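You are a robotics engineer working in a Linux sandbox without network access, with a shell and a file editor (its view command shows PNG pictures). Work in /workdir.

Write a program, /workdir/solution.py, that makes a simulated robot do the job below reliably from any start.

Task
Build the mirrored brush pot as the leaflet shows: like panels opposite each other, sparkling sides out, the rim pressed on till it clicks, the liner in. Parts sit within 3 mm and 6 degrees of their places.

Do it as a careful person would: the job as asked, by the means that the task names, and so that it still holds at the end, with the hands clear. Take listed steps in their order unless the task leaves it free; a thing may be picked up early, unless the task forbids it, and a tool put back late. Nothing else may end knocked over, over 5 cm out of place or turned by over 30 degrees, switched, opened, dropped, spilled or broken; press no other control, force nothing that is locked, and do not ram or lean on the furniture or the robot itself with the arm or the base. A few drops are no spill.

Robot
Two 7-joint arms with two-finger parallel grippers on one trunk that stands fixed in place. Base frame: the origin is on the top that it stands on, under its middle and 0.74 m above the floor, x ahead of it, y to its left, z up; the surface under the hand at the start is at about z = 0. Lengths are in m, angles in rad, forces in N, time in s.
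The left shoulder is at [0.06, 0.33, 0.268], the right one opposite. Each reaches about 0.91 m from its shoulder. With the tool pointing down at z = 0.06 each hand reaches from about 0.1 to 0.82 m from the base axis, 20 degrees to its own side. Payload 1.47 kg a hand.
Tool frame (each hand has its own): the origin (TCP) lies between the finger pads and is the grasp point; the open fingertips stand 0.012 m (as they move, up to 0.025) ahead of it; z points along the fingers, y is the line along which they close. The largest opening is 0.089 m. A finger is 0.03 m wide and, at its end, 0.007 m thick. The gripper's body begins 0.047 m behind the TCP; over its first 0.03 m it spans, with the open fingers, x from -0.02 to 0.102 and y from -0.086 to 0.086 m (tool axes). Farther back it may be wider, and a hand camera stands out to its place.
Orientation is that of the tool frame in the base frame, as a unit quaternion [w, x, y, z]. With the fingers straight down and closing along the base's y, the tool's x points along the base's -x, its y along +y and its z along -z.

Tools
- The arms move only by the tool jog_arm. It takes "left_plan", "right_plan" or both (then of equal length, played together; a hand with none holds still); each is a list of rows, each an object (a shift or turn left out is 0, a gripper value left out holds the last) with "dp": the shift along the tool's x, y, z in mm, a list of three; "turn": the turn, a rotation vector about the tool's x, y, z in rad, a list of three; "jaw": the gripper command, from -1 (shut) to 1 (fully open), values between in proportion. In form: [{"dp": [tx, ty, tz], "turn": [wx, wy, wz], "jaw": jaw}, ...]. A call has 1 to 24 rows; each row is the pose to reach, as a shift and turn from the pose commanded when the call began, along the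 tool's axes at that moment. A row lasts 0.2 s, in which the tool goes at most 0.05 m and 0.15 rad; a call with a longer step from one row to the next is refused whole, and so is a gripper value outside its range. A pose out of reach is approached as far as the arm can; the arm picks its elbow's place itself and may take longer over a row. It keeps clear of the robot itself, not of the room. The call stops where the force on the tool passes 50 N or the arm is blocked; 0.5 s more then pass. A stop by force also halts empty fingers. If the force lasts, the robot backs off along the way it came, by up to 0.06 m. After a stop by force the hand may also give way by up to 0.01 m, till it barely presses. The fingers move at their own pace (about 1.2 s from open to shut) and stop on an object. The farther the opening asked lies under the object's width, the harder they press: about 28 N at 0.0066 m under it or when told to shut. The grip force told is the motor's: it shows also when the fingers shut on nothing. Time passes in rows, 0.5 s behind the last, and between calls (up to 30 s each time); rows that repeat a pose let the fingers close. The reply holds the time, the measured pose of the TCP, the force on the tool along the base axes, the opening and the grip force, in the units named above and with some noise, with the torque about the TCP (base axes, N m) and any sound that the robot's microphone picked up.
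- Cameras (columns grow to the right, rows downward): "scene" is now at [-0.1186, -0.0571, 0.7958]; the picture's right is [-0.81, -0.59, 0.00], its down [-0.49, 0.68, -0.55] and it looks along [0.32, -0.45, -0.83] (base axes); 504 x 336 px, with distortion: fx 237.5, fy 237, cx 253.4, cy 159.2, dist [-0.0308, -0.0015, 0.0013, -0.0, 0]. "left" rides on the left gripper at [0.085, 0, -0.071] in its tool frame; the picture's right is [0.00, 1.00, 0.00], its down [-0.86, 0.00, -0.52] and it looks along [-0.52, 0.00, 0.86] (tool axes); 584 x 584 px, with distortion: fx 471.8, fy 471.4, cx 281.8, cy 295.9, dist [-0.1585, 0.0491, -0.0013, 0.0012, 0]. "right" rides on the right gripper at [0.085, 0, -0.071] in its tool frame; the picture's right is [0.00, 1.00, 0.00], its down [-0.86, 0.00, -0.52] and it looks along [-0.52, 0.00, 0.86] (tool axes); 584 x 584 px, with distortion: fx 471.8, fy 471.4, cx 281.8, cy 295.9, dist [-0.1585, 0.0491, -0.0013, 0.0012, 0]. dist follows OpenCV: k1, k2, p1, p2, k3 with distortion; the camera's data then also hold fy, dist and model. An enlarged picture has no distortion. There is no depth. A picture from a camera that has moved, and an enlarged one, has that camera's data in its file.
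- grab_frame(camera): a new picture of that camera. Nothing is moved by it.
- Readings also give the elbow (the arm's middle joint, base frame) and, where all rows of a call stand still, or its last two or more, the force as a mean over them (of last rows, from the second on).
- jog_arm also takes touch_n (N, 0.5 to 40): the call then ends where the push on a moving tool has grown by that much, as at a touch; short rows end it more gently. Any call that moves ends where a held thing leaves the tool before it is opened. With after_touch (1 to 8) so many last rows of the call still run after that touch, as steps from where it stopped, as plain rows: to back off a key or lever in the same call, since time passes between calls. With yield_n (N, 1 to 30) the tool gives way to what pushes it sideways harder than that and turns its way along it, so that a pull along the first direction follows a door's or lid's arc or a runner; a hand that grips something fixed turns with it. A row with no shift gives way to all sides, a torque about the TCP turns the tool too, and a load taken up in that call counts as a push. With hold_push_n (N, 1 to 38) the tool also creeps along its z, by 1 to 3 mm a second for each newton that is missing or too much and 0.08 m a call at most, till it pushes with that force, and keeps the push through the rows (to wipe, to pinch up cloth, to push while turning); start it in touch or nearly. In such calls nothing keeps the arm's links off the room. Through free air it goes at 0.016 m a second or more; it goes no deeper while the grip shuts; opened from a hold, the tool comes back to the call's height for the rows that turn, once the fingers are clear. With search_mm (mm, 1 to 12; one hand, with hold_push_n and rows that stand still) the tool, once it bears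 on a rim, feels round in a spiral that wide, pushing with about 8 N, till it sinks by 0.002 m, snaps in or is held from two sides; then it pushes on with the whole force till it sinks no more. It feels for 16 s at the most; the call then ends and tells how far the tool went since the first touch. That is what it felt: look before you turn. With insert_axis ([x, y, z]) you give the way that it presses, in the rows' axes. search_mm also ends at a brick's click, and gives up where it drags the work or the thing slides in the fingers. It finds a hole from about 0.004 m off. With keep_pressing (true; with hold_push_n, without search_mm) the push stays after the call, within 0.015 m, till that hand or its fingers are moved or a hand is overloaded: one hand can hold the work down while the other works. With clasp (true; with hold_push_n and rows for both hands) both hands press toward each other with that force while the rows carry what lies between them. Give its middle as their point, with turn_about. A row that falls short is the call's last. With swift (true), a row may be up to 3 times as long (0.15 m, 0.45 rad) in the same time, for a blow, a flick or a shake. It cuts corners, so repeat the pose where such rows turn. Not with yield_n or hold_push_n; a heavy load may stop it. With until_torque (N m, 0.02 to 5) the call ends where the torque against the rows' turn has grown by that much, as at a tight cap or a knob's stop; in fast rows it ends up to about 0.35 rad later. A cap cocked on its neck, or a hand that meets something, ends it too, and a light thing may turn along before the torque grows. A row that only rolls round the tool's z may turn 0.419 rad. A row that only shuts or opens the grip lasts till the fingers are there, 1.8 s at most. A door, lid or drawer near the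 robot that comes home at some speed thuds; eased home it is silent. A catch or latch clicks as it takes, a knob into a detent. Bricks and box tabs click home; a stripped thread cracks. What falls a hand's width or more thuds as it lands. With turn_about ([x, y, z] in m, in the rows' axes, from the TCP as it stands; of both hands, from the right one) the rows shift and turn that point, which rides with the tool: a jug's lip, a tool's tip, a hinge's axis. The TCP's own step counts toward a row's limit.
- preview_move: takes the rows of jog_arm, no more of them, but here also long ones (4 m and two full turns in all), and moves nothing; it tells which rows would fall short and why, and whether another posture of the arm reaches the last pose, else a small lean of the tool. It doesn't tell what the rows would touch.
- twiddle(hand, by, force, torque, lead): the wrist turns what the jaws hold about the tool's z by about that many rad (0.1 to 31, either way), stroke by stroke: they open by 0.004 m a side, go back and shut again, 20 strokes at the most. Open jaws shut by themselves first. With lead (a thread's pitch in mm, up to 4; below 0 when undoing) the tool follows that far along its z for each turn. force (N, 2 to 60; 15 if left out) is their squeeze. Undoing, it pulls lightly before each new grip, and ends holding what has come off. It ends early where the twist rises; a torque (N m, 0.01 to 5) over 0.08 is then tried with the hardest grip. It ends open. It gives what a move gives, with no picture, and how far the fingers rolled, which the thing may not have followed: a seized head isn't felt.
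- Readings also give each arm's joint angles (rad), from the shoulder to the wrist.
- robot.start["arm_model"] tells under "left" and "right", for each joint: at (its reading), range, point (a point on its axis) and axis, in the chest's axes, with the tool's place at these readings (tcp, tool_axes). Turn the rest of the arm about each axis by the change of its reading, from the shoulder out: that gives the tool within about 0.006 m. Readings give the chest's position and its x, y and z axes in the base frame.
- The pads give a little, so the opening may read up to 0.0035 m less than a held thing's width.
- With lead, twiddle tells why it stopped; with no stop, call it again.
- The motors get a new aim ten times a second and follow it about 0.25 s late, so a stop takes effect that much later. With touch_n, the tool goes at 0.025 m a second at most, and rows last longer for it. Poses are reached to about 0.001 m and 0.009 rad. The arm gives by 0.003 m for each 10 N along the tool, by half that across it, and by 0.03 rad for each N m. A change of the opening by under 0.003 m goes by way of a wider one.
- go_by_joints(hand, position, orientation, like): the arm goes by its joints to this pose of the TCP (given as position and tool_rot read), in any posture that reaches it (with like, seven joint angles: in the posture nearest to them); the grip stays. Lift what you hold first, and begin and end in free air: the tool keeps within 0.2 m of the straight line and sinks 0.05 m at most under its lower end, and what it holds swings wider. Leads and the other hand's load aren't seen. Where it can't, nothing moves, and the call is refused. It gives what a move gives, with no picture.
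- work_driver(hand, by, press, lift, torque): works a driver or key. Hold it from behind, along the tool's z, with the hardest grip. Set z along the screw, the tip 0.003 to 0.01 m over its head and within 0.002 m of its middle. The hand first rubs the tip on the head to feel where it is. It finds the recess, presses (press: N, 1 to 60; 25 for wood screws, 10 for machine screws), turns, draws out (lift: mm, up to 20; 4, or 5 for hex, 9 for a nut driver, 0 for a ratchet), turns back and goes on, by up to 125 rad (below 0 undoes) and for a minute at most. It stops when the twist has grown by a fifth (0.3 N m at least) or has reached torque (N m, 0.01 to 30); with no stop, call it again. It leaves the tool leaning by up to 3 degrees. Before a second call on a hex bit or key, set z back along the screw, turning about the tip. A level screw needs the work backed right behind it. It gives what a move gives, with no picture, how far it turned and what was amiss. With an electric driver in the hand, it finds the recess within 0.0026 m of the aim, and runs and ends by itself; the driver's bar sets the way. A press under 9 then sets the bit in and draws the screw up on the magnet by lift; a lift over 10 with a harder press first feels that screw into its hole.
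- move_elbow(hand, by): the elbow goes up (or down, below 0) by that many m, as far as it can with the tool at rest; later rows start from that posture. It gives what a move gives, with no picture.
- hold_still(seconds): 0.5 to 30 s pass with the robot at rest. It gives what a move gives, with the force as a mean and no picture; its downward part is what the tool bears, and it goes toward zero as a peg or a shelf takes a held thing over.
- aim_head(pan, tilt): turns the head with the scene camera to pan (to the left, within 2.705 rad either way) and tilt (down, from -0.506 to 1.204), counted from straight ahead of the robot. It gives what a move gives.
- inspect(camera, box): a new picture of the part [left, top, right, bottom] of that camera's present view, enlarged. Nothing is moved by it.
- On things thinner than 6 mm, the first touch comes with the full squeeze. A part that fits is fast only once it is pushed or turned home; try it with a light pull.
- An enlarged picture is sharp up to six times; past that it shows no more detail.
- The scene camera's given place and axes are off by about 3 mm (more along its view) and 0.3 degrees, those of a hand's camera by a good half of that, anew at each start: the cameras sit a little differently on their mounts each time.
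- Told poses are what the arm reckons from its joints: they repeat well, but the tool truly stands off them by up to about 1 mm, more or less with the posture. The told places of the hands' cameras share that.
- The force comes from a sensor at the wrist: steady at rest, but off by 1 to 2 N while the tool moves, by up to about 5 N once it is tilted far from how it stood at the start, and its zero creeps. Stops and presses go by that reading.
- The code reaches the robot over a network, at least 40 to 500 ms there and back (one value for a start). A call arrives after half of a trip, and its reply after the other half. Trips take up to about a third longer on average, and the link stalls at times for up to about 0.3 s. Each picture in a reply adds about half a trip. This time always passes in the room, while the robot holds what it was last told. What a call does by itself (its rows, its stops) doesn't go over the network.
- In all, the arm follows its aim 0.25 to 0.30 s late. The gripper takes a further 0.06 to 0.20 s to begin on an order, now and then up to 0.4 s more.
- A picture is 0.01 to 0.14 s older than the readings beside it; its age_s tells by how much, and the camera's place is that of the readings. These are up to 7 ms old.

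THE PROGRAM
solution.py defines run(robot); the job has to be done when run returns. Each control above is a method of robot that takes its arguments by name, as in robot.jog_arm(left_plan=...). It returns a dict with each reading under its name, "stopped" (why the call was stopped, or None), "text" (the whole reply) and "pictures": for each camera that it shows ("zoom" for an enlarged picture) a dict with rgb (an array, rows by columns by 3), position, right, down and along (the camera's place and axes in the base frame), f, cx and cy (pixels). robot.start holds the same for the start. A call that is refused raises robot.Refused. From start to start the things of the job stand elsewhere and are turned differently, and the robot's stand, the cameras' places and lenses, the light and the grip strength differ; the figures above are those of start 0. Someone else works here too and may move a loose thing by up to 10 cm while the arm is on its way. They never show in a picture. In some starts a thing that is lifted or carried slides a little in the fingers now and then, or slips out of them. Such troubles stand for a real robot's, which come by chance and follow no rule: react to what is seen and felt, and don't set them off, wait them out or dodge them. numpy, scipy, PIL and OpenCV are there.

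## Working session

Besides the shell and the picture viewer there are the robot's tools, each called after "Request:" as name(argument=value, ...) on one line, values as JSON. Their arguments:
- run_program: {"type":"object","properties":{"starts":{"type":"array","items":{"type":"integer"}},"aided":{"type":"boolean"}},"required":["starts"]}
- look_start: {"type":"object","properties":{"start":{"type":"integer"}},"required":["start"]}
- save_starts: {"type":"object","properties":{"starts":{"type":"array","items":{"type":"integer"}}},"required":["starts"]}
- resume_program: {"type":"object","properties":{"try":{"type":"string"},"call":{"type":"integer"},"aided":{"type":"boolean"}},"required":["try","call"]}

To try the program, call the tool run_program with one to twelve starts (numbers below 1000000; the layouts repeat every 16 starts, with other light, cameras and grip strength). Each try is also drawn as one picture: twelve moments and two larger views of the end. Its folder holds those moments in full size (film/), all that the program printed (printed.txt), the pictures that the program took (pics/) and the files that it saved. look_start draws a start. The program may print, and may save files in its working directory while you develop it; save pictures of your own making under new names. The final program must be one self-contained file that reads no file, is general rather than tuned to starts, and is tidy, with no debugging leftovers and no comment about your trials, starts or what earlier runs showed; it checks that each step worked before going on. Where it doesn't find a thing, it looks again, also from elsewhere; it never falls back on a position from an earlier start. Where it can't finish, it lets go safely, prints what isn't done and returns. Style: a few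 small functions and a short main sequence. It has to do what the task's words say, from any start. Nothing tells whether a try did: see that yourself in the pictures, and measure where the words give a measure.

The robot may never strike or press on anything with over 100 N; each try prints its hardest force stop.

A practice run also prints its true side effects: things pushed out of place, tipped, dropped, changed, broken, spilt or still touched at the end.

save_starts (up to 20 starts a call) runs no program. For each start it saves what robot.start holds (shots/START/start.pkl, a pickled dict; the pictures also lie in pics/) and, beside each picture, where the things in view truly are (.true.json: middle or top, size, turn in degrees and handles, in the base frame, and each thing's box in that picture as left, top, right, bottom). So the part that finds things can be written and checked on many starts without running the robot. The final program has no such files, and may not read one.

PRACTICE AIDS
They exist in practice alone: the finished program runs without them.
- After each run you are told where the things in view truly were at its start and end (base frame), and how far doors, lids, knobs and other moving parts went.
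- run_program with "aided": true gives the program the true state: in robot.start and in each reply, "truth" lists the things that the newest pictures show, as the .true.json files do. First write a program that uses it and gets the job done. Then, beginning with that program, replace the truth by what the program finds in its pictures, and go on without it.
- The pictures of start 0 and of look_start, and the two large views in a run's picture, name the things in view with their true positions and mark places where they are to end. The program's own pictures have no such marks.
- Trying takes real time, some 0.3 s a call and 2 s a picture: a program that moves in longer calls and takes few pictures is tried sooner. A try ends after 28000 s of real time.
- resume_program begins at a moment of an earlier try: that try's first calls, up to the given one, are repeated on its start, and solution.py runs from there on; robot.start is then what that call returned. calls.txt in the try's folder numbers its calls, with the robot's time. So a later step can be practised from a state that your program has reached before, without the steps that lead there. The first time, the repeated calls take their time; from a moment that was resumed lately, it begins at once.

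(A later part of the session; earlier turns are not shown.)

```bash
cd /workdir && cat src/e_handle.py src/f_stray.py src/g_main.py
```

```text
# ---------------------------------------------------------------- handling the parts

def choose(bench, kind, stand):
    """Which part to take next, by which grip, and to which spot, so that the arm can reach the others too."""
    places = bench.stock(stand, kind)
    spots = [spot for spot in kind.spots if not any(spot is T for _, T in bench.parts[FOOT])]
    taking = np.array([bench.ease(stand, place @ kind.grips) for place in places])
    setting = np.array([bench.ease(FOOT, spot @ kind.grips) for spot in spots])
    both = taking[:, None] + setting
    pairs = zip(*linear_sum_assignment(both.max(2), maximize=True))
    i, j = max(pairs, key=lambda pair: bench.arm.polar(bench.where[FOOT] @ spots[pair[1]] @ FLIP)[1])
    return places[i], kind.grips[both[i, j].argmax()], spots[j]


def take_hold(bench, stand, grasp, width, spare=0.018):
    """Grips a part. The grasp is the tool's pose in the frame of the thing that the part stands in."""
    bench.arm.travel(drawn_back(bench.find(stand) @ grasp, 0.07), width + spare)
    bench.locate(stand)
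    bench.arm.close_on(settled(bench.where[stand]) @ grasp, width)


def square_up(bench, grasps, width, spare=0.018):
    """Centres a part on the foot by closing the fingers on it, in the handiest of the grasps."""
    take_hold(bench, FOOT, grasps[np.argmax(bench.ease(FOOT, grasps))], width, spare)
    bench.arm.let_go()


def measure_load(arm):
    """The pose of the held part in the tool's frame, seen anew since it may have slid or swung."""
    (shape, held), load = arm.load[0], joined(arm.load)
    picture = arm.look(apply(arm.tool, load.points))
    between_fingers = search(load, arm.tool, picture, leeway(y=2, roll=0.6))
    slides = [raised(between_fingers, -slid) for slid in (0, 0.008, 0.016, 0.024)]
    T, score = best_fit(load, slides, picture, leeway(2, 0, 5), HELD)
    swung, swung_score = best_fit(load, [T, between_fingers], picture, leeway(3, 0, 3, pitch=10), HELD)
    if swung_score > score + 0.04:
        T, score = swung, swung_score
    if score > 0.75 * SEEN:
        arm.load = [(shape, inv(arm.tool) @ T @ held)]
    return arm.load[0][1]


def clicked(arm):
    """Whether the rim has been heard to snap on, and not to come off again."""
    return [sound for sound in arm.sounds if sound in ('snap', 'pop')][-1:] == ['snap']


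def insert(bench, kind, spot):
    """Lines the held part up over its spot and lowers it until it sits."""
    arm = bench.arm
    short = 0.011 if kind is LINERS else 0  # the rim is in the way of the fingers
    for x, y in (0, 0), (0, 0), (1.3, 0), (-1.3, 0), (0, 1.3), (0, -1.3):
        grip = inv(arm.load[0][1])
        arm.travel(raised(bench.find(FOOT) @ spot @ grip, kind.depth + 0.03), height=grip[2, 3] + 0.215)
        held = measure_load(arm)
        with suppress(Trouble):
            bench.locate(FOOT)
        if FOOT in bench.where:
            seat = settled(bench.where[FOOT]) @ spot @ pose(x * MM, y * MM) @ inv(held)
            arm.move(raised(seat, kind.depth + 0.004))
            heights = np.arange(kind.depth + 0.003, short - 0.006, -0.0015)
            arm.jog([raised(seat, height) for k, height in enumerate(heights)
                     if k < 13 or k % 30 == 0 or height < short + 0.006], touch_n=7)
            if clicked(arm) if kind is RIMS else arm.tool[2, 3] - seat[2, 3] < short + min(kind.depth / 2, 0.02):
                return
            arm.move(raised(seat, kind.depth + 0.015), 0.01)
    raise Trouble('it does not go in')


def sits(bench, stand, kind, place):
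    """Whether a part is seen at its place in a stand, from where the hand is."""
    bench.locate(stand)
    T = bench.where[stand] @ place
    picture = bench.arm.look(apply(T, kind.shape.points)).behind(bench.things())
    found, score = fit(kind.shape, T, picture, leeway(1, 1, 6, roll=2), leeway(1, 1, 1, 0.5, 0.5, 2))
    return score > SEEN and (np.abs(apply(found - T, kind.shape.middle)) < (3 * MM, 3 * MM, 5 * MM)).all()


def sits_after_all(bench, stand, kind, place):
    """Whether a part is seen at its place in a stand, from one side or the other."""
    for side in -QUARTER, QUARTER:
        T = bench.find(stand) @ place
        bench.view_aslant(apply(T, kind.shape.middle), yaw_of(T) + side)
        if sits(bench, stand, kind, place):
            return True
    return False


def worst_lean(bench):
    """How far the most crooked post on the foot leans, and its spot turned so that it leans along y."""
    picture, leans = bench.locate(FOOT), [(0, None)]
    for spot in bench.stock(FOOT, POSTS):
        T, others = bench.where[FOOT] @ spot, [part for part in bench.contents(FOOT) if part[1] is not spot]
        found, score = fit(POST, T, picture.behind(placed(bench.where[FOOT], others)), leeway(roll=6, pitch=6), LEVEL)
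        if score > SEEN:
            leans += zip(np.abs(inv(T) @ found)[:2, 2], (spot @ pose(yaw=QUARTER), spot))
    return max(leans, key=lambda entry: entry[0])


def straighten(bench):
    """Sets posts upright by their tenons, if they are seen to lean in their sockets."""
    for _ in range(0 if clicked(bench.arm) else 6):
        lean, spot = worst_lean(bench)
        if lean < 0.025:
            return
        square_up(bench, spot @ grips(2, (0, 0, 0.138)), 0.008, 0.028)


def make_room(bench):
    """Tows the foot by a post away from the arm's column, if it is too near for the hand to get all round it."""
    arm, foot = bench.arm, settled(bench.find(FOOT))
    outward = foot[:3, 3] - arm.base[:3, 3]
    if norm(outward) > 0.17:
        return
    way = max(((foot @ turn)[:3, 0] for turn in turned(pose(), 4)), key=lambda axis: axis @ outward)
    grasps = [grasp for grasp in bench.stock(FOOT, POSTS)[0] @ POSTS.grips if abs((foot @ grasp)[:3, 1] @ way) > 0.9]
    take_hold(bench, FOOT, grasps[np.argmax(bench.ease(FOOT, grasps))], POSTS.width)
    length = min((0.18 - norm(outward)) * norm(outward) / (way @ outward), 0.04)
    start = raised(arm.aim, 0.0015)
    arm.move(start)
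    arm.move(pose(*way * (length + 0.005)) @ start, 0.003, touch_n=20)
    arm.move(pose(*way * -0.002) @ arm.aim)
    bench.where[FOOT] = pose(*(arm.tool - start)[:2, 3]) @ foot
    arm.move(raised(arm.aim, -0.0015))
    arm.let_go()
    square_up(bench, grasps, POSTS.width)


# ---------------------------------------------------------------- parts that have gone astray

def upside_down(shape):
    return pose(*2 * shape.middle, yaw=QUARTER * (shape is POST), roll=np.pi)


# ways: the poses in which it has the same outline; pinches: where to pick it up, each with the width along its y;
# hold: the left hand's grip and its width; mark: what tells one end from the other
Handling = namedtuple('Handling', 'ways pinches hold mark')
HANDLING = {
    POST: Handling(turned(pose(), 4) + turned(upside_down(POST), 4), [(pose(z=z), 0.016) for z in (0.07, 0.09, 0.11)],
                   (downward(0.008, 0, 0.018, lean=QUARTER), 0.016), None),
    PANEL: Handling(turned(pose(), 2) + turned(upside_down(PANEL), 2),
                    [(pose(z=z, yaw=QUARTER), 0.062) for z in (0.075, 0.09)] + [(pose(0.012, 0, 0.088), 0.004)],
                    (downward(0.02, 0, 0.018, lean=QUARTER), 0.004), None),
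    RIM: Handling(turned(pose(), 4), [(pose(0, 0.0375, 0.0065), 0.019), (pose(0, 0.0375, 0.0065, roll=QUARTER), 0.013)],
                  (downward(0.045, 0, 0.0065, lean=QUARTER) @ pose(yaw=QUARTER), 0.013), RIM_SOCKETS),
    LINER: Handling(turned(pose(), 24), [(pose(z=z), 0.054) for z in (0.08, 0.115)],
                    (downward(0.008, 0, 0.02, lean=QUARTER), 0.054), LINER_MOUTH)}
MEETING = -1.065, 0.54, 0.3  # where the left hand takes a part: bearing, radius and height from its column
PARKING = -0.41, 0.33, 0.38
PICK_SPARE = 0.012


def unexplained(cloud, bench):
    """The points of a cloud that belong to nothing known, without lone specks."""
    known = joined(bench.things())
    outside = (known.distance(cloud) > MM) & (cKDTree(known.points).query(cloud)[0] > 6 * MM)
    cloud = thinned(cloud[outside & (norm(cloud[:, :2] - bench.arm.base[:2, 3]) > COLUMN_RADIUS)], 3 * MM)
    return cloud[cKDTree(cloud).query(cloud, 4)[0][:, 3] < 7 * MM]


def fit_anyhow(shape, guess, pictures):
    """A stray part's pose and how well it is seen, from several pictures."""
    return best_fit(shape, guess @ turned(pose(), 18 if shape is POST else 1), Pictures(pictures[1:]), ROUGH, ROUGH)


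def mark_shows(bench, shape, T):
    """How clearly the end of a part shows what it should if the part lies that way round. A hidden end counts half."""
    mark = HANDLING[shape].mark
    end = apply(T, mark.middle)
    x, y, z = (end - apply(T, shape.middle)) / norm(shape.middle)
    if z < -0.35:
        return 0.5
    bench.view_aslant(end, np.arctan2(y, x))
    return fit(mark, T, bench.arm.look(apply(T, mark.points)), leeway(3, 3), LEVEL + leeway(yaw=1))[1]


def find_stray(bench, shape, last_seen):
    """The pose of a part that lies anyhow, and the points of other unknown things round it."""
    bearing, radius = bench.arm.polar(last_seen)[:2]
    places = [(bearing, np.clip(radius, 0.24, 0.4)), *product(np.arange(-2, 2.1, 0.8), (0.24,)),
              *product((-1.6, -1., 0.9, 1.5), (0.45,))]
    points = np.array([bench.arm.from_polar(*place, 0)[:3, 3] for place in places])
    for point in points[np.argsort(norm(points - points[0]))]:
        pictures = bench.look_round(point, 0.4, 0.2, 0.3)
        clutter = unexplained(edge_cloud(pictures), bench)
        guesses = [fit_anyhow(shape, T, pictures) for T in likely_poses(shape, clutter)]
        for T in (T for T, score in sorted(guesses, key=lambda guess: -guess[1]) if score > SEEN / 2):
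            T, score = fit_anyhow(shape, T, bench.look_round(apply(T, shape.middle), 0.33, 0.25, 0.07))
            if score > SEEN:
                if HANDLING[shape].mark:
                    T = max((T, T @ upside_down(shape)), key=lambda way: mark_shows(bench, shape, way))
                return T, clutter[shape.distance(apply(inv(T), clutter)) > 6 * MM]
    raise Lost('it is nowhere to be seen')


Pick = namedtuple('Pick', 'tool grip width firmness')


def picks(shape, T):
    """The ways to pinch a part from above. A post may be taken askew, since it rolls flat between the pads."""
    ways, pinches = HANDLING[shape][:2]
    skews = (0, 0.4, -0.4) if shape is POST else (0,)
    for way, (pinch, width), skew, pitch in product(ways, pinches, skews, np.arange(24) * np.pi / 12):
        lying, aimed = T @ pose(yaw=skew), way @ pinch @ pose(pitch=pitch)
        if (lying @ aimed)[2, 2] < -0.65:
            for depth, side in product((0.0015, 0.006, 0.014), (0, np.pi)):
                grip = aimed @ pose(z=depth - fingertip(width), yaw=side)
                yield Pick(lying @ grip, grip, width, depth - 0.03 * abs(skew) - 0.15 * norm(pinch[:3, 3] - shape.middle))


def best_pick(bench, shape, T, clutter, tried):
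    """The untried pick that suits the arm best and keeps clear of the table and of everything else."""
    around = coarse(joined(bench.things()))
    around.points = np.vstack([around.points, clutter[clutter[:, 2] > 3 * MM]])
    floor = min(apply(T, shape.points)[:, 2].min(), 0) - MM

    def merit(pick):
        opening = pick.width + PICK_SPARE
        gap = min(clearance(pick.tool, opening, around), clearance(pick.grip, opening, shape) + 2 * MM, 5 * MM)
        lowest = min(apply(pick.tool, hand(width).points)[:, 2].min() for width in (pick.width, opening))
        repeats = sum(np.allclose(pick.tool[:3, :3], tool[:3, :3], atol=0.15) for tool in tried)
        return bench.arm.ease(pick.tool) + pick.firmness + 8 * gap - 40 * max(floor - lowest, 0) - 0.04 * repeats

    _log('picks', [(round(merit(p), 3), round(bench.arm.ease(p.tool), 3), round(1000 * clearance(p.tool, p.width + PICK_SPARE, around)), p.width, bench.arm.polar(p.tool).round(2).tolist()) for p in [max(picks(shape, T), key=merit)]])
    return max(picks(shape, T), key=merit)


def meeting_poses(bench, shape, held):
    """Poses of the right and the left hand in which a part can pass between them, and the left one's afterward."""
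    arm, (hold, width) = bench.arm, HANDLING[shape].hold
    rolls = [bench.helper.from_polar(*MEETING, np.pi, QUARTER) @ pose(yaw=k * np.pi / 8) for k in range(-6, 7)]

    def merit(giving, taking):
        gap = clearance(inv(taking) @ giving, round(arm.opening + 0.015, 3), hand(width + 0.02))
        return arm.ease(giving) + 4 * min(gap, 0.015)

    pairs = [(taking @ inv(hold) @ way @ inv(held), k) for k, taking in enumerate(rolls) for way in HANDLING[shape].ways]
    giving, first = max((pair for pair in pairs if pair[0][2, 2] < -0.3), key=lambda pair: merit(pair[0], rolls[pair[1]]))
    last = np.argmax([(taking @ inv(hold))[2, 2] for taking in rolls])
    return giving, [rolls[k] for k in np.linspace(first, last, abs(last - first) + 1, dtype=int)]


def park(helper):
    if helper.opening < 0.08:
        helper.let_go(0.1)
    helper.travel(helper.from_polar(*PARKING, QUARTER), WIDE_OPEN, PARKING[2])


# ---------------------------------------------------------------- the job

class Errand:
    """One part on its way to the foot. Each step returns the step that is to follow."""

    def __init__(self, bench, kind):
        self.bench, self.arm, self.helper, self.kind = bench, bench.arm, bench.helper, kind
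        self.home, self.spot, self.tried = None, None, []

    def fetch(self):
        """Takes the part from its stand, or back from the left hand."""
        bench, kind = self.bench, self.kind
        stand = kind.shape if self.helper.load else kind.stand
        bench.where.update(placed(self.helper.tool, self.helper.load))
        bench.find(FOOT)
        bench.survey([stand])
        if stand in bench.where and not bench.stock(stand, kind):
            bench.take_stock(stand)
        if not bench.stock(stand, kind):
            return self.fetch if self.helper.load else self.retrieve
        place, grip, spot = choose(bench, kind, stand)
        take_hold(bench, stand, place @ grip, kind.width)
        self.home, self.spot = place if bench.contents(stand) else None, spot
        self.arm.load = [(kind.shape, inv(grip))]
        bench.take_out(stand, place)
        if self.helper.load:
            park(self.helper)
        self.arm.move(raised(self.arm.aim, 0.03), 0.006)
        return self.set_in

    def set_in(self):
        insert(self.bench, self.kind, self.spot)
        self.arm.let_go()
        straighten(self.bench)
        if not sits(self.bench, FOOT, self.kind, self.spot):
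            self.arm.lost_at = self.arm.tool
            return self.look_for

    def look_for(self):
        """Looks whether the part has dropped into its spot or back into its stand."""
        bench, kind = self.bench, self.kind
        seated = sits_after_all(bench, FOOT, kind, self.spot) and (kind is not RIMS or clicked(self.arm))
        if not seated and self.home is not None and sits_after_all(bench, kind.stand, kind, self.home):
            bench.parts[kind.stand], self.spot = UNSORTED[kind.stand], None
            return self.fetch
        return None if seated else self.retrieve

    def retrieve(self):
        """Picks the part up from wherever it lies."""
        bench, arm, shape = self.bench, self.arm, self.kind.shape
        self.spot = None
        T, clutter = find_stray(bench, shape, arm.lost_at)
        if shape is self.kind.stand and T[2, 2] > 0.99:
            bench.where[shape] = T
            return self.fetch
        pick = best_pick(bench, shape, T, clutter, self.tried)
        self.tried.append(pick.tool)
        arm.travel(drawn_back(pick.tool, 0.16), pick.width + PICK_SPARE)
        arm.close_on(pick.tool, pick.width, 4 * MM)
        arm.load = [(shape, inv(pick.grip))]
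        arm.move(raised(drawn_back(arm.aim, 0.02), 0.02), 0.006)
        return self.hand_over

    def hand_over(self):
        """Gives the part to the left hand, which turns it upright to be gripped anew."""
        arm, helper, shape = self.arm, self.helper, self.kind.shape
        hold, width = HANDLING[shape].hold
        arm.travel(meeting_poses(self.bench, *arm.load[0])[0])
        giving, turn = meeting_poses(self.bench, shape, measure_load(arm))
        arm.travel(giving)
        helper.travel(raised(drawn_back(turn[0], 0.09), HIGH_TRAVEL - MEETING[2]), width + 0.02)
        helper.swing(drawn_back(turn[0], 0.09))
        helper.close_on(turn[0], width, 4 * MM)
        helper.load = [(shape, inv(hold))]
        arm.let_go(0.16)
        helper.jog(turn)
        self.bench.view([raised(self.bench.find(FOOT), 0.075)], 0.33)
        straighten(self.bench)
        return self.fetch

    def regroup(self):
        """Frees the empty hands after a trouble, and goes on from where the part is now."""
        for arm in self.arm, self.helper:
            with suppress(Trouble):
                arm.jog([arm.aim] * 8)
        if not self.arm.load:
            self.arm.let_go()
        if not self.helper.load:
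            park(self.helper)
        self.bench.forget(self.kind.shape)
        if self.arm.load or self.helper.load:
            return self.hand_over if self.arm.load else self.fetch
        if self.spot is None:
            self.bench.forget(self.kind.stand)
        return self.fetch if self.spot is None else self.look_for


def add(bench, kind):
    """Sets one more part on the foot."""
    errand = Errand(bench, kind)
    step = errand.fetch
    for _ in range(16):
        try:
            _log('== step', kind.name, step.__name__)
            step = step()
        except (Trouble, bench.arm.robot.Refused) as trouble:
            print('%s: %s' % (kind.name, trouble))
            step = errand.regroup
        if step is None:
            bench.parts[FOOT].append((kind, errand.spot))
            return
    raise Lost('it could not be set in')


def run(robot):
    bench = Bench(robot)
    park(bench.helper)
    bench.survey(list(STANDS))
    bench.calibrate()
    for number, kind in enumerate([POSTS] * 4 + [MIRRORS] * 2 + [GLITTERS] * 2 + [RIMS, LINERS]):
        add(bench, kind)
        if number == 0:
            make_room(bench)
    for heading in 0, QUARTER:
        square_up(bench, turned(downward(z=0.173, heading=heading), 2), LINERS.width)
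```

```bash
cd /workdir && cat dev/trace.py dev/inject.py dev/t17.py dev/t15.py dev/lib.py lg.sh mk.sh dev/show.py dev/sub.py; ls; ls dev; ls runs 2>/dev/null | tail -20
```

```text
# ================================================================ DEV TRACE
import pickle as _pk, sys as _sys, time as _time, traceback as _tb
np.set_printoptions(precision=1, suppress=True, linewidth=250)
_LOG = open('log.txt', 'w'); _FITS = []; _Q = []; _S = dict(n=0, truth=[], all={})
def _log(*a): print(*a, file=_LOG, flush=True)
_print = print
def _wrap(a, p): return (a + p / 2) % p - p / 2
def _md(v): return np.r_[v[:3] * 1000, np.degrees(v[3:])]
def _who():
    f = _sys._getframe(2); o = []
    while f and len(o) < 3:
        n = f.f_code.co_name
        if not n.startswith(('_', '<')) and n not in ('jog', 'look', 'fit', 'call', 'best_fit'): o.append(n)
        f = f.f_back
    return '<'.join(o[:2])
class _Robot:
    def __init__(s, r): s._r = r; s.start = r.start; s.Refused = r.Refused; s._see(r.start)
    def _see(s, r):
        _S['last'] = (_S['truth'] + _S.get('last', []))[:150]; _S['truth'] = r.get('truth') or []
        for t in _S['truth']:
            if t['name'] in ('stone pot foot', 'post block', 'panel block', 'square pot rim', 'teal pot liner'):
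                o = _S['all'].get(t['name'])
                if o and (norm(np.subtract(o['centre'], t['centre'])) > 0.003) and t['centre'][2] < 0.07:
                    _log('   ## TRUTH moved', t['name'], o['centre'], o['yaw'], '->', t['centre'], t['yaw'], t['tilt'])
                _S['all'][t['name']] = t
    def __getattr__(s, name):
        fn = getattr(s._r, name)
        def call(**kw):
            r = fn(**kw); _S['n'] += 1
            if r.get('pictures'):
                s._see(r)
                for p in r['pictures'].values(): p['n'] = _S['n']; p['truth'] = _S['truth']
            elif 'right_position' in r:
                ex = ' '.join('%s=%s' % (k[:22], str(v)[:150]) for k, v in r.items() if k == 'heard' or 'reach' in k or not k.startswith(('left', 'right', 'chest', 'head', 'text', 'pictures', 'truth', 'stop', 'clock')))
                h = 'left_' if 'left_plan' in kw or kw.get('hand') == 'left' else 'right_'
                _log(_S['n'], 't%.0f' % r['clock'] + ' LEFT' * (h == 'left_'), _who(), np.array(r[h + 'position']) * 1000, 'F', np.array(r[h + 'force']), 'o%.1f g%.0f e%.0f q7 %.2f' % (r[h + 'opening'] * 1000, r[h + 'gripper_force'], r[h + 'elbow'][2] * 1000, r[h + 'joint angles'][6]), (r['stopped'] or '')[11:72], ex)
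            if 'right_elbow' in r: _Q.append(np.r_[_S['n'], r['right_position'], r['right_tool_rot'], r['right_elbow'], r['right_joint angles']])
            return r
        return call
_NAMES = {'foot': 'foot', 'post block': 'post block', 'panel block': 'panel block', 'post': 'grooved', 'panel': 'r panel', 'rim': 'rim', 'liner': 'liner'}
_fit = fit
def fit(shape, guess, picture, span, slack):
    t0 = _time.process_time(); T, score = _fit(shape, guess, picture, span, slack)
    return (T, score) if _S.get('quiet') else _note(shape, guess, picture, span, slack, T, score, t0)
_best = best_fit
def best_fit(shape, guesses, picture, span, slack):
    t0 = _time.process_time(); _S['quiet'] = 1; T, score = _best(shape, guesses, picture, span, slack); _S['quiet'] = 0
    return _note(shape, guesses[0], picture, span, slack, T, score, t0)
def _note(shape, guess, picture, span, slack, T, score, t0):
    many = getattr(picture, 'pictures', [picture]); picture = many[0]
    first, inner = getattr(shape, '_things', [(shape, np.eye(4))])[0]
    mid = np.array([0, 0, {'post': .055, 'rim': .009}.get(first.name, first.top / 2)]); P = T @ inner; c = apply(P, mid); err = ''
    ts = [t for t in picture.data.get('truth', []) if _NAMES.get(first.name, '?') in t['name']]
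    if ts:
        t = min(ts, key=lambda t: norm(t['centre'] - c)); err = 'ERR %s yaw %.1f tilt %s/%.1f' % ((c - t['centre']) * 1000, np.degrees(_wrap(yaw_of(P) - np.radians(t['yaw']), 2 * np.pi if first.name in ('post', 'panel') else first.period)), t['tilt'], np.degrees(np.arccos(min(P[2, 2], 1))))
        if _who().startswith('measure_load'): err += ' SLID %s' % (guess[:3, :3].T @ (t['centre'] - apply(guess @ inner, mid)) * 1000)
    _log('   fit#%d pic%s' % (len(_FITS), picture.data.get('n')), _who(), shape.name, '%.2f' % score, _md(to_vector(inv(guess) @ T)), err, '%.1fs' % (_time.process_time() - t0))
    flat = lambda things: [(s2.name, M @ M2) for s, M in things for s2, M2 in getattr(s, '_things', [(s, np.eye(4))])]
    _FITS.append(dict(who=_who(), shape=flat(getattr(shape, '_things', [(shape, np.eye(4))])), guess=guess, data={k: v for k, v in picture.data.items() if k != 'rgb'}, camera=picture.camera, in_view=flat(picture.in_view), span=span, slack=slack, more=[({k: v for k, v in p.data.items() if k not in ('rgb', 'truth')}, p.camera, flat(p.in_view)) for p in many[1:]], T=T, score=score))
    return T, score
_joined = joined
def joined(things):
    w = _joined(things); w._things = [(s2, T @ T2) for s, T in things for s2, T2 in getattr(s, '_things', [(s, np.eye(4))])]; return w
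def print(*a, **k):
    _print(*a, **k)
    if 'file' not in k: _print('>>>>', *a, file=_LOG, flush=True)
def _verdict(robot):
    T = _S['truth'] + _S['last']; f = [t for t in T if 'foot' in t['name']]
    if not f: return
    F = inv(pose(*f[0]['centre'][:2], 0, np.radians(f[0]['yaw']))); o = {}
    for t in T[::-1]:
        c = apply(F, t['centre'])
        if norm(c[:2]) < 0.06 and 'foot' not in t['name']:
            g = np.round(c[:2] / .036); z, y0 = {'post': (.079, 135), 'panel': (.078, 90), 'rim': (.143, 0), 'liner': (.092, 0)}[t['name'].split()[-1]]
            dy = _wrap(t['yaw'] - f[0]['yaw'] - np.degrees(np.arctan2(g[1], g[0])) - y0, 360 if y0 else 90 if z > .1 else .1)
            o[t['name'][:2], *g] = (norm(c - [*g * .036, z]) * 1000, max(abs(dy), t['tilt']))
    print('VERDICT', len(o), 'parts, worst mm/deg', np.max(list(o.values()), 0) if o else '')
_run = run
def run(robot):
    try: _run(_Robot(robot)); _verdict(robot)
    except Lost as e: print('LOST', e)
    except Exception: print(_tb.format_exc()[-700:])
    finally: _pk.dump(_FITS, open('fits.pkl', 'wb')); np.save('q.npy', _Q)

_travel = Arm.travel; _PLAN = {}
def _travel2(s, T, opening=None, height=TRAVEL_HEIGHT):
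    if 'rng' not in _PLAN and s.hand == 'right':
        _PLAN['rng'] = rng = np.random.default_rng(int(s.lens['rgb'].sum())); _PLAN['which'] = set(_WHICH(rng)); _PLAN['n'] = -1
    if s.load and _sys._getframe(1).f_code.co_name == 'insert' and _PLAN['n'] in _PLAN['which']:
        _PLAN['which'].discard(_PLAN['n']); u = _PLAN['rng'].uniform(-0.3, 1)
        if u < 0: s.move(raised(s.aim, (height - s.aim[2, 3]) * (1 + u / 0.3)))
        else:
            p = s.polar(s.aim) * (1 - u) + s.polar(T) * u; p[2] = height; _travel(s, s.from_polar(*p), height=height)
        s.load = []; s.lost_at = s.tool; s.grip(s.opening + 0.008); s.grip(0)
        raise Trouble('INJECTED drop')
    _travel(s, T, opening, height)
Arm.travel = _travel2
_add = add
def add(bench, kind):
    _PLAN['n'] += 1; _add(bench, kind)
_WHICH = lambda rng: [rng.integers(0, 4), rng.integers(4, 8), 8, 9]
exec(open('/workdir/dev/lib.py').read())
SIDE=Shape('w',[((0,0,0),(300,0,0))],[prism(rectangle(2,2),-9,-7)])
BACK=Shape('w',[((0,-200,0),(0,200,0))],[prism(rectangle(2,2),-9,-7)])
def sh(p,S,T):
    px,n,_=p.outline(S,T); return p.nearest_edges(px,n,2)[1].mean() if len(px)>40 else -1
def peaks(p,S,ts,f):
    s=np.array([sh(p,S,f(t)) for t in ts]); return [(round(float(ts[i]),3),round(float(s[i]),2)) for i in range(len(s)) if s[i]>.25 and s[i]==s[max(i-3,0):i+4].max()], round(float(ts[s>=0][-1]),2) if (s>=0).any() else None
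for L in range(16):
    s=pickle.load(open(f'/workdir/shots/{L}/start.pkl','rb'))
    tr=[t for f in glob.glob(f'/workdir/shots/{L}/pics/*.true.json') for t in (lambda j:j if isinstance(j,list) else j.get('things',[]))(json.load(open(f)))]
    c=[t['centre'] for t in tr if 'canvas' in t['name']][:1]
    runs=[d for d in sorted(glob.glob('/workdir/runs/0[12]*')) if int(d.split('start')[1])%16==L and len(glob.glob(d+'/pics/*right.png'))>5 and d.split('/')[-1][:3] not in('023','024')]
    o=''
    if runs:
        for f in sorted(glob.glob(runs[-1]+'/pics/*right.json')):
            d=json.load(open(f))
            if abs(d['position'][2]-.52)<.02 and d['position'][1]<-.65:
                d['rgb']=np.array(Image.open(f[:-5]+'.png').convert('RGB')); p=Picture(d,told_camera(d)); o=peaks(p,SIDE,np.arange(-.6,-1.1,-.004),lambda y:pose(y=y)); break
    d=s['pictures']['scene']; p=Picture(d,told_camera(d))
    print(L,c,s['right_position'][:2],o,'| scene',peaks(p,SIDE,np.arange(-.6,-1.2,-.008),lambda y:pose(y=y))[0],peaks(p,BACK,np.arange(.5,1,.008),lambda x:pose(x=x))[0])
import pickle,numpy as np
from scipy.spatial.transform import Rotation as R
from scipy.optimize import least_squares
np.set_printoptions(precision=2,suppress=True)
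m=pickle.load(open('/workdir/shots/0/start.pkl','rb'))['arm_model']['left']
def fk(q):
    T=np.eye(4)
    for a,p,q0,qi in zip(m['axis'],m['point'],m['at'],q):
        M=np.eye(4); M[:3,:3]=R.from_rotvec(np.array(a)*(qi-q0)).as_matrix(); M[:3,3]=p-M[:3,:3]@p; T=T@M
    return T[:3,:3]@m['tcp']+T[:3,3]+(0,0,.268), T[:3,:3]@np.array(m['tool_axes']).T
for r,z,lean in [(r,z,np.pi/2) for r in(.4,.45,.5,.55,.6,.65,.7) for z in(.28,.47)]+[(.3,.32,0),(.33,.38,0)]:
    def res(x):
        p,A=fk([0,x[0],0,x[1],0,x[2],0]); return [p[0]-.06-r,p[2]-z,A[0,2]-np.sin(lean),A[2,2]+np.cos(lean)]
    s=least_squares(res,[-.5,2.3,1.5-lean]); print(r,z,s.x,'%.1e'%s.cost)
print(m['range'])
import pickle,time,json,sys,glob,os
from PIL import Image
exec(''.join(open(f).read() for f in sorted(glob.glob('/workdir/src/[a-z]_*.py'))))
np.set_printoptions(precision=2,suppress=True,linewidth=200)
SHAPES={v.name:v for v in list(globals().values()) if isinstance(v,Shape)}
def mmdeg(v): return np.r_[v[:3]*1000,np.degrees(v[3:])]
def draw(pic,items,txt='',k=1,every=1):
    im=np.clip(255*(pic.rgb/max(np.percentile(pic.rgb,99),1))**0.8,0,255).astype(np.uint8); im=cv2.resize(im,None,fx=k,fy=k,interpolation=cv2.INTER_CUBIC if k>1 else cv2.INTER_AREA)
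    for sh,T in items:
        for u in pic.outline(sh,T)[0][::every]:
            x,y=np.round((u+.5)*k-.5).astype(int); im[y,x]=(255,0,255) if sh.name not in ('post','rim') else (0,0,255)
    im=np.ascontiguousarray(im[::-1,::-1])
    cv2.putText(im,txt,(3,14),0,0.5,(0,255,0)); return im
def sheet(ims,c,out='/tmp/v.png'):
    h=max(i.shape[0] for i in ims); w=max(i.shape[1] for i in ims); W=np.zeros((h*((len(ims)+c-1)//c),w*min(c,len(ims)),3),np.uint8)
    for i,m in enumerate(ims): W[h*(i//c):h*(i//c)+m.shape[0],w*(i%c):w*(i%c)+m.shape[1]]=m
    Image.fromarray(W).save(out)
def rundir(r): return glob.glob(f'/workdir/runs/{r.replace("_","_start") if "start" not in r else os.path.basename(r)}')[0]
def fits(r): return pickle.load(open(rundir(r)+'/fits.pkl','rb'))
_IDX={}
def rgbof(r,d):
    if r not in _IDX: _IDX[r]=[(f,json.load(open(f))) for f in sorted(glob.glob(rundir(r)+'/pics/*.json')) if 'true' not in f]
    f=min(_IDX[r],key=lambda e:norm(np.subtract(e[1]['position'],d['position']))*1000+sum(abs(e[1][k]-d[k]) for k in('f','cx','cy'))+100*abs(e[1].get('age_s',0)-d.get('age_s',0)))[0]
    return np.array(Image.open(f[:-5]+'.png').convert('RGB'))
def unpack(r,f):
    un=lambda L:[(SHAPES[n],M) for n,M in L]
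    return joined(un(f['shape'])),Picture(dict(f['data'],rgb=rgbof(r,f['data'])),f['camera'],un(f['in_view']))
def drops(pat='020*'):
    out=[]
    for d in sorted(glob.glob(f'/workdir/runs/{pat}/drops.pkl')):
        for k,e in enumerate(pickle.load(open(d,'rb'))):
            e['id']='%s.%d'%(d.split('start')[1].split('/')[0],k); e['things']=[(SHAPES[n],M) for n,M in e['things']]; out.append(e)
    return out
def dpics(e): return [Picture(d,c,[(SHAPES[n],M) for n,M in v]) for d,c,v in e['pics']]
#!/bin/bash
# lg.sh run pattern [tail]
cd /workdir; grep -E "$2" runs/${1/_/_start}/log.txt | sed -E 's/ pic[0-9]+//; s/ [0-9.]+s$//; s/row [0-9]+ \(right hand\): //; s/the force on the tool changed.{0,14}/TOUCH /; s/  */ /g; s/\[ /[/g; s/ \]/]/g; s/-0\. /0 /g; s/\. / /g; s/\.\]/]/g' | cut -c1-230 | tail -${3:-200}
#!/bin/bash
# mk.sh [dev files...]: build solution.py
cd /workdir; cat src/[a-z]_*.py "$@" > solution.py; python3 -c "import ast;ast.parse(open('solution.py').read())" && python3 -c "import solution" && wc -l solution.py; rm -rf __pycache__
exec(open('/workdir/dev/lib.py').read())
# show.py cols scale run:fit,fit ...
ims=[]
for a in sys.argv[3:]:
    r,ks=a.split(':'); F=fits(r)
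    for k in ks.split(','):
        raw=k.endswith('r'); k=int(k.rstrip('r')); f=F[k]; sh,p=unpack(r,f)
        ims.append(draw(p,[] if raw else [(sh,f['T'])],'%s #%d %s %.2f'%(r,k,f['who'][:22],f['score']),float(sys.argv[2])))
sheet(ims,int(sys.argv[1]))
def sub(f,a,b):
    f='/workdir/'+f; s=open(f).read(); assert s.count(a)==1,(f,a,s.count(a)); open(f,'w').write(s.replace(a,b))
dev
lg.sh
log.txt
mk.sh
pics
runs
shots
solution.py
src
start0
base.py
drop.py
e1.py
e2.py
e3.py
e4.py
elbow.py
inject.py
lib.py
sheet.py
show.py
st.py
sub.py
t1.py
t10.py
t11.py
t12.py
t13.py
t14.py
t15.py
t16.py
t17.py
t2.py
t3.py
t4.py
t5.py
t6.py
t7.py
t8.py
t9.py
tools.py
trace.py
x1.py
020_start49
020_start50
020_start51
020_start52
020_start58
021_start48
022_start48
022_start50
022_start55
022_start57
022_start58
022_start60
023_start57
024_start57
025_start48
025_start49
025_start60
026_start48
026_start49
026_start60
```

```bash
cd /workdir; python3 dev/t15.py
```

```text
0.4 0.28 [ 0.15  3.05 -1.63] 3.1e-17
0.4 0.47 [-0.83  2.94 -0.54] 6.2e-17
0.45 0.28 [ 0.21  2.89 -1.53] 2.4e-17
0.45 0.47 [-0.57  2.8  -0.66] 3.9e-17
0.5 0.28 [ 0.29  2.73 -1.45] 1.8e-17
0.5 0.47 [-0.37  2.65 -0.72] 2.6e-17
0.55 0.28 [ 0.37  2.56 -1.36] 1.4e-17
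0.55 0.47 [-0.19  2.49 -0.73] 1.8e-17
0.6 0.28 [ 0.46  2.38 -1.27] 1.0e-17
0.6 0.47 [-0.03  2.32 -0.72] 1.2e-17
0.65 0.28 [ 0.55  2.19 -1.17] 1.2e-17
0.65 0.47 [ 0.13  2.13 -0.69] 8.3e-18
0.7 0.28 [ 0.66  1.98 -1.07] 6.6e-18
0.7 0.47 [ 0.28  1.93 -0.64] 2.0e-16
0.3 0.32 [-0.61  2.32  1.43] 1.7e-16
0.33 0.38 [-0.48  2.06  1.56] 6.6e-16
[[-3.05433, 3.05433], [-2.02458, 2.05949], [-3.05433, 3.05433], [-0.05236, 3.15905], [-3.05433, 3.05433], [-1.65806, 3.10669], [-3.05433, 3.05433]]
```

View /workdir/start0/pics/000_scene.png

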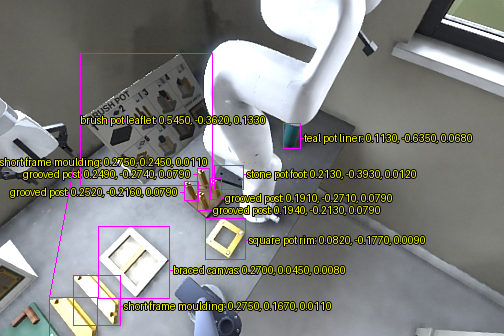

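```bash
cd /workdir && for d in runs/0[012]*; do if [ -f $d/log.txt ]; then n=$(grep -n -m1 -E "left the tool|slipped" $d/log.txt | cut -d: -f1); if [ -n "$n" ]; then echo "== $d"; grep -E "^[0-9]+ t" <(head -$n $d/log.txt) | tail -3 | cut -c1-190; fi; fi; done 2>/dev/null | head -90; ls runs | cut -c1-3 | uniq -c | tr '\n' ' '
```

```text
== runs/018_start46
49 t132 grip<take_hold [ 259.  -293.   129.6] F [ 0.2 -0.1  0.3] o16.1 g28 q7 -0.05  
50 t134 move<add [ 259.  -293.2  160.1] F [ 0.4  0.1 -0.7] o16.1 g28 q7 -0.05  
51 t136 travel<insert [ 274.1 -290.3  319.9] F [0.5 0.  0.2] o0.0 g23 q7 -0.04 row 10 (right hand): the held thing left the tool; the comman heard=thud
== runs/019_start55
215 t506 grip<take_hold [167.2 -76.4  27.3] F [-0.4  0.   0.2] o18.7 g28 q7 1.20  
216 t508 move<add [167.3 -76.1  56.7] F [-0.5  0.1 -0.8] o18.7 g28 q7 1.18  
217 t510 travel<insert [166.8 -76.2 262.7] F [-0.5 -0.5 -0.3] o0.0 g23 q7 1.17 row 8 (right hand): the held thing left the tool; the command 
== runs/019_start57
208 t510 move<add [170.  -82.3  56.8] F [ 0.3 -0.4 -0.4] o18.7 g28 q7 1.85  
209 t515 travel<insert [ 244.4 -385.4  320.2] F [ 0.  -0.3 -0.5] o18.7 g28 q7 0.55  
210 t518 travel<insert [ 218.9 -377.   193.1] F [ 0.6 -0.3  0. ] o0.0 g22 q7 0.57 row 6 (right hand): the held thing left the tool; the command 
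== runs/019_start61
61 t152 grip<take_hold [ 313.8 -330.2  129.6] F [0.2 0.  0.2] o15.9 g21 q7 1.06  
62 t154 move<add [ 313.7 -330.9  159.6] F [0.1 0.1 0.1] o8.1 g20 q7 1.06  
63 t156 travel<insert [ 313.8 -330.2  317.4] F [ 0.1  0.2 -0.1] o0.0 g18 q7 1.09 row 8 (right hand): the held thing left the tool; the command 
== runs/019_start62
209 t484 move<add [ 385.  -144.7   57.2] F [-0.2  0.2 -1. ] o18.7 g23 q7 -1.75  
210 t489 travel<insert [ 347.7 -260.9  319.6] F [ 0.1  0.  -0.2] o18.7 g23 q7 -0.58  
211 t494 travel<insert [ 316.9 -376.5  319.9] F [-0.2  0.   0.2] o0.0 g18 q7 0.84 row 20 (right hand): the held thing left the tool; the comman heard=thud
      1 002       1 003       1 004       1 005       1 006       1 007       1 008       1 009       1 010      12 011       1 012       1 013       1 014       2 015       6 016       5 017       4 018      12 019       6 020       1 021       6 022       1 023       1 024       3 025       3 026 
```

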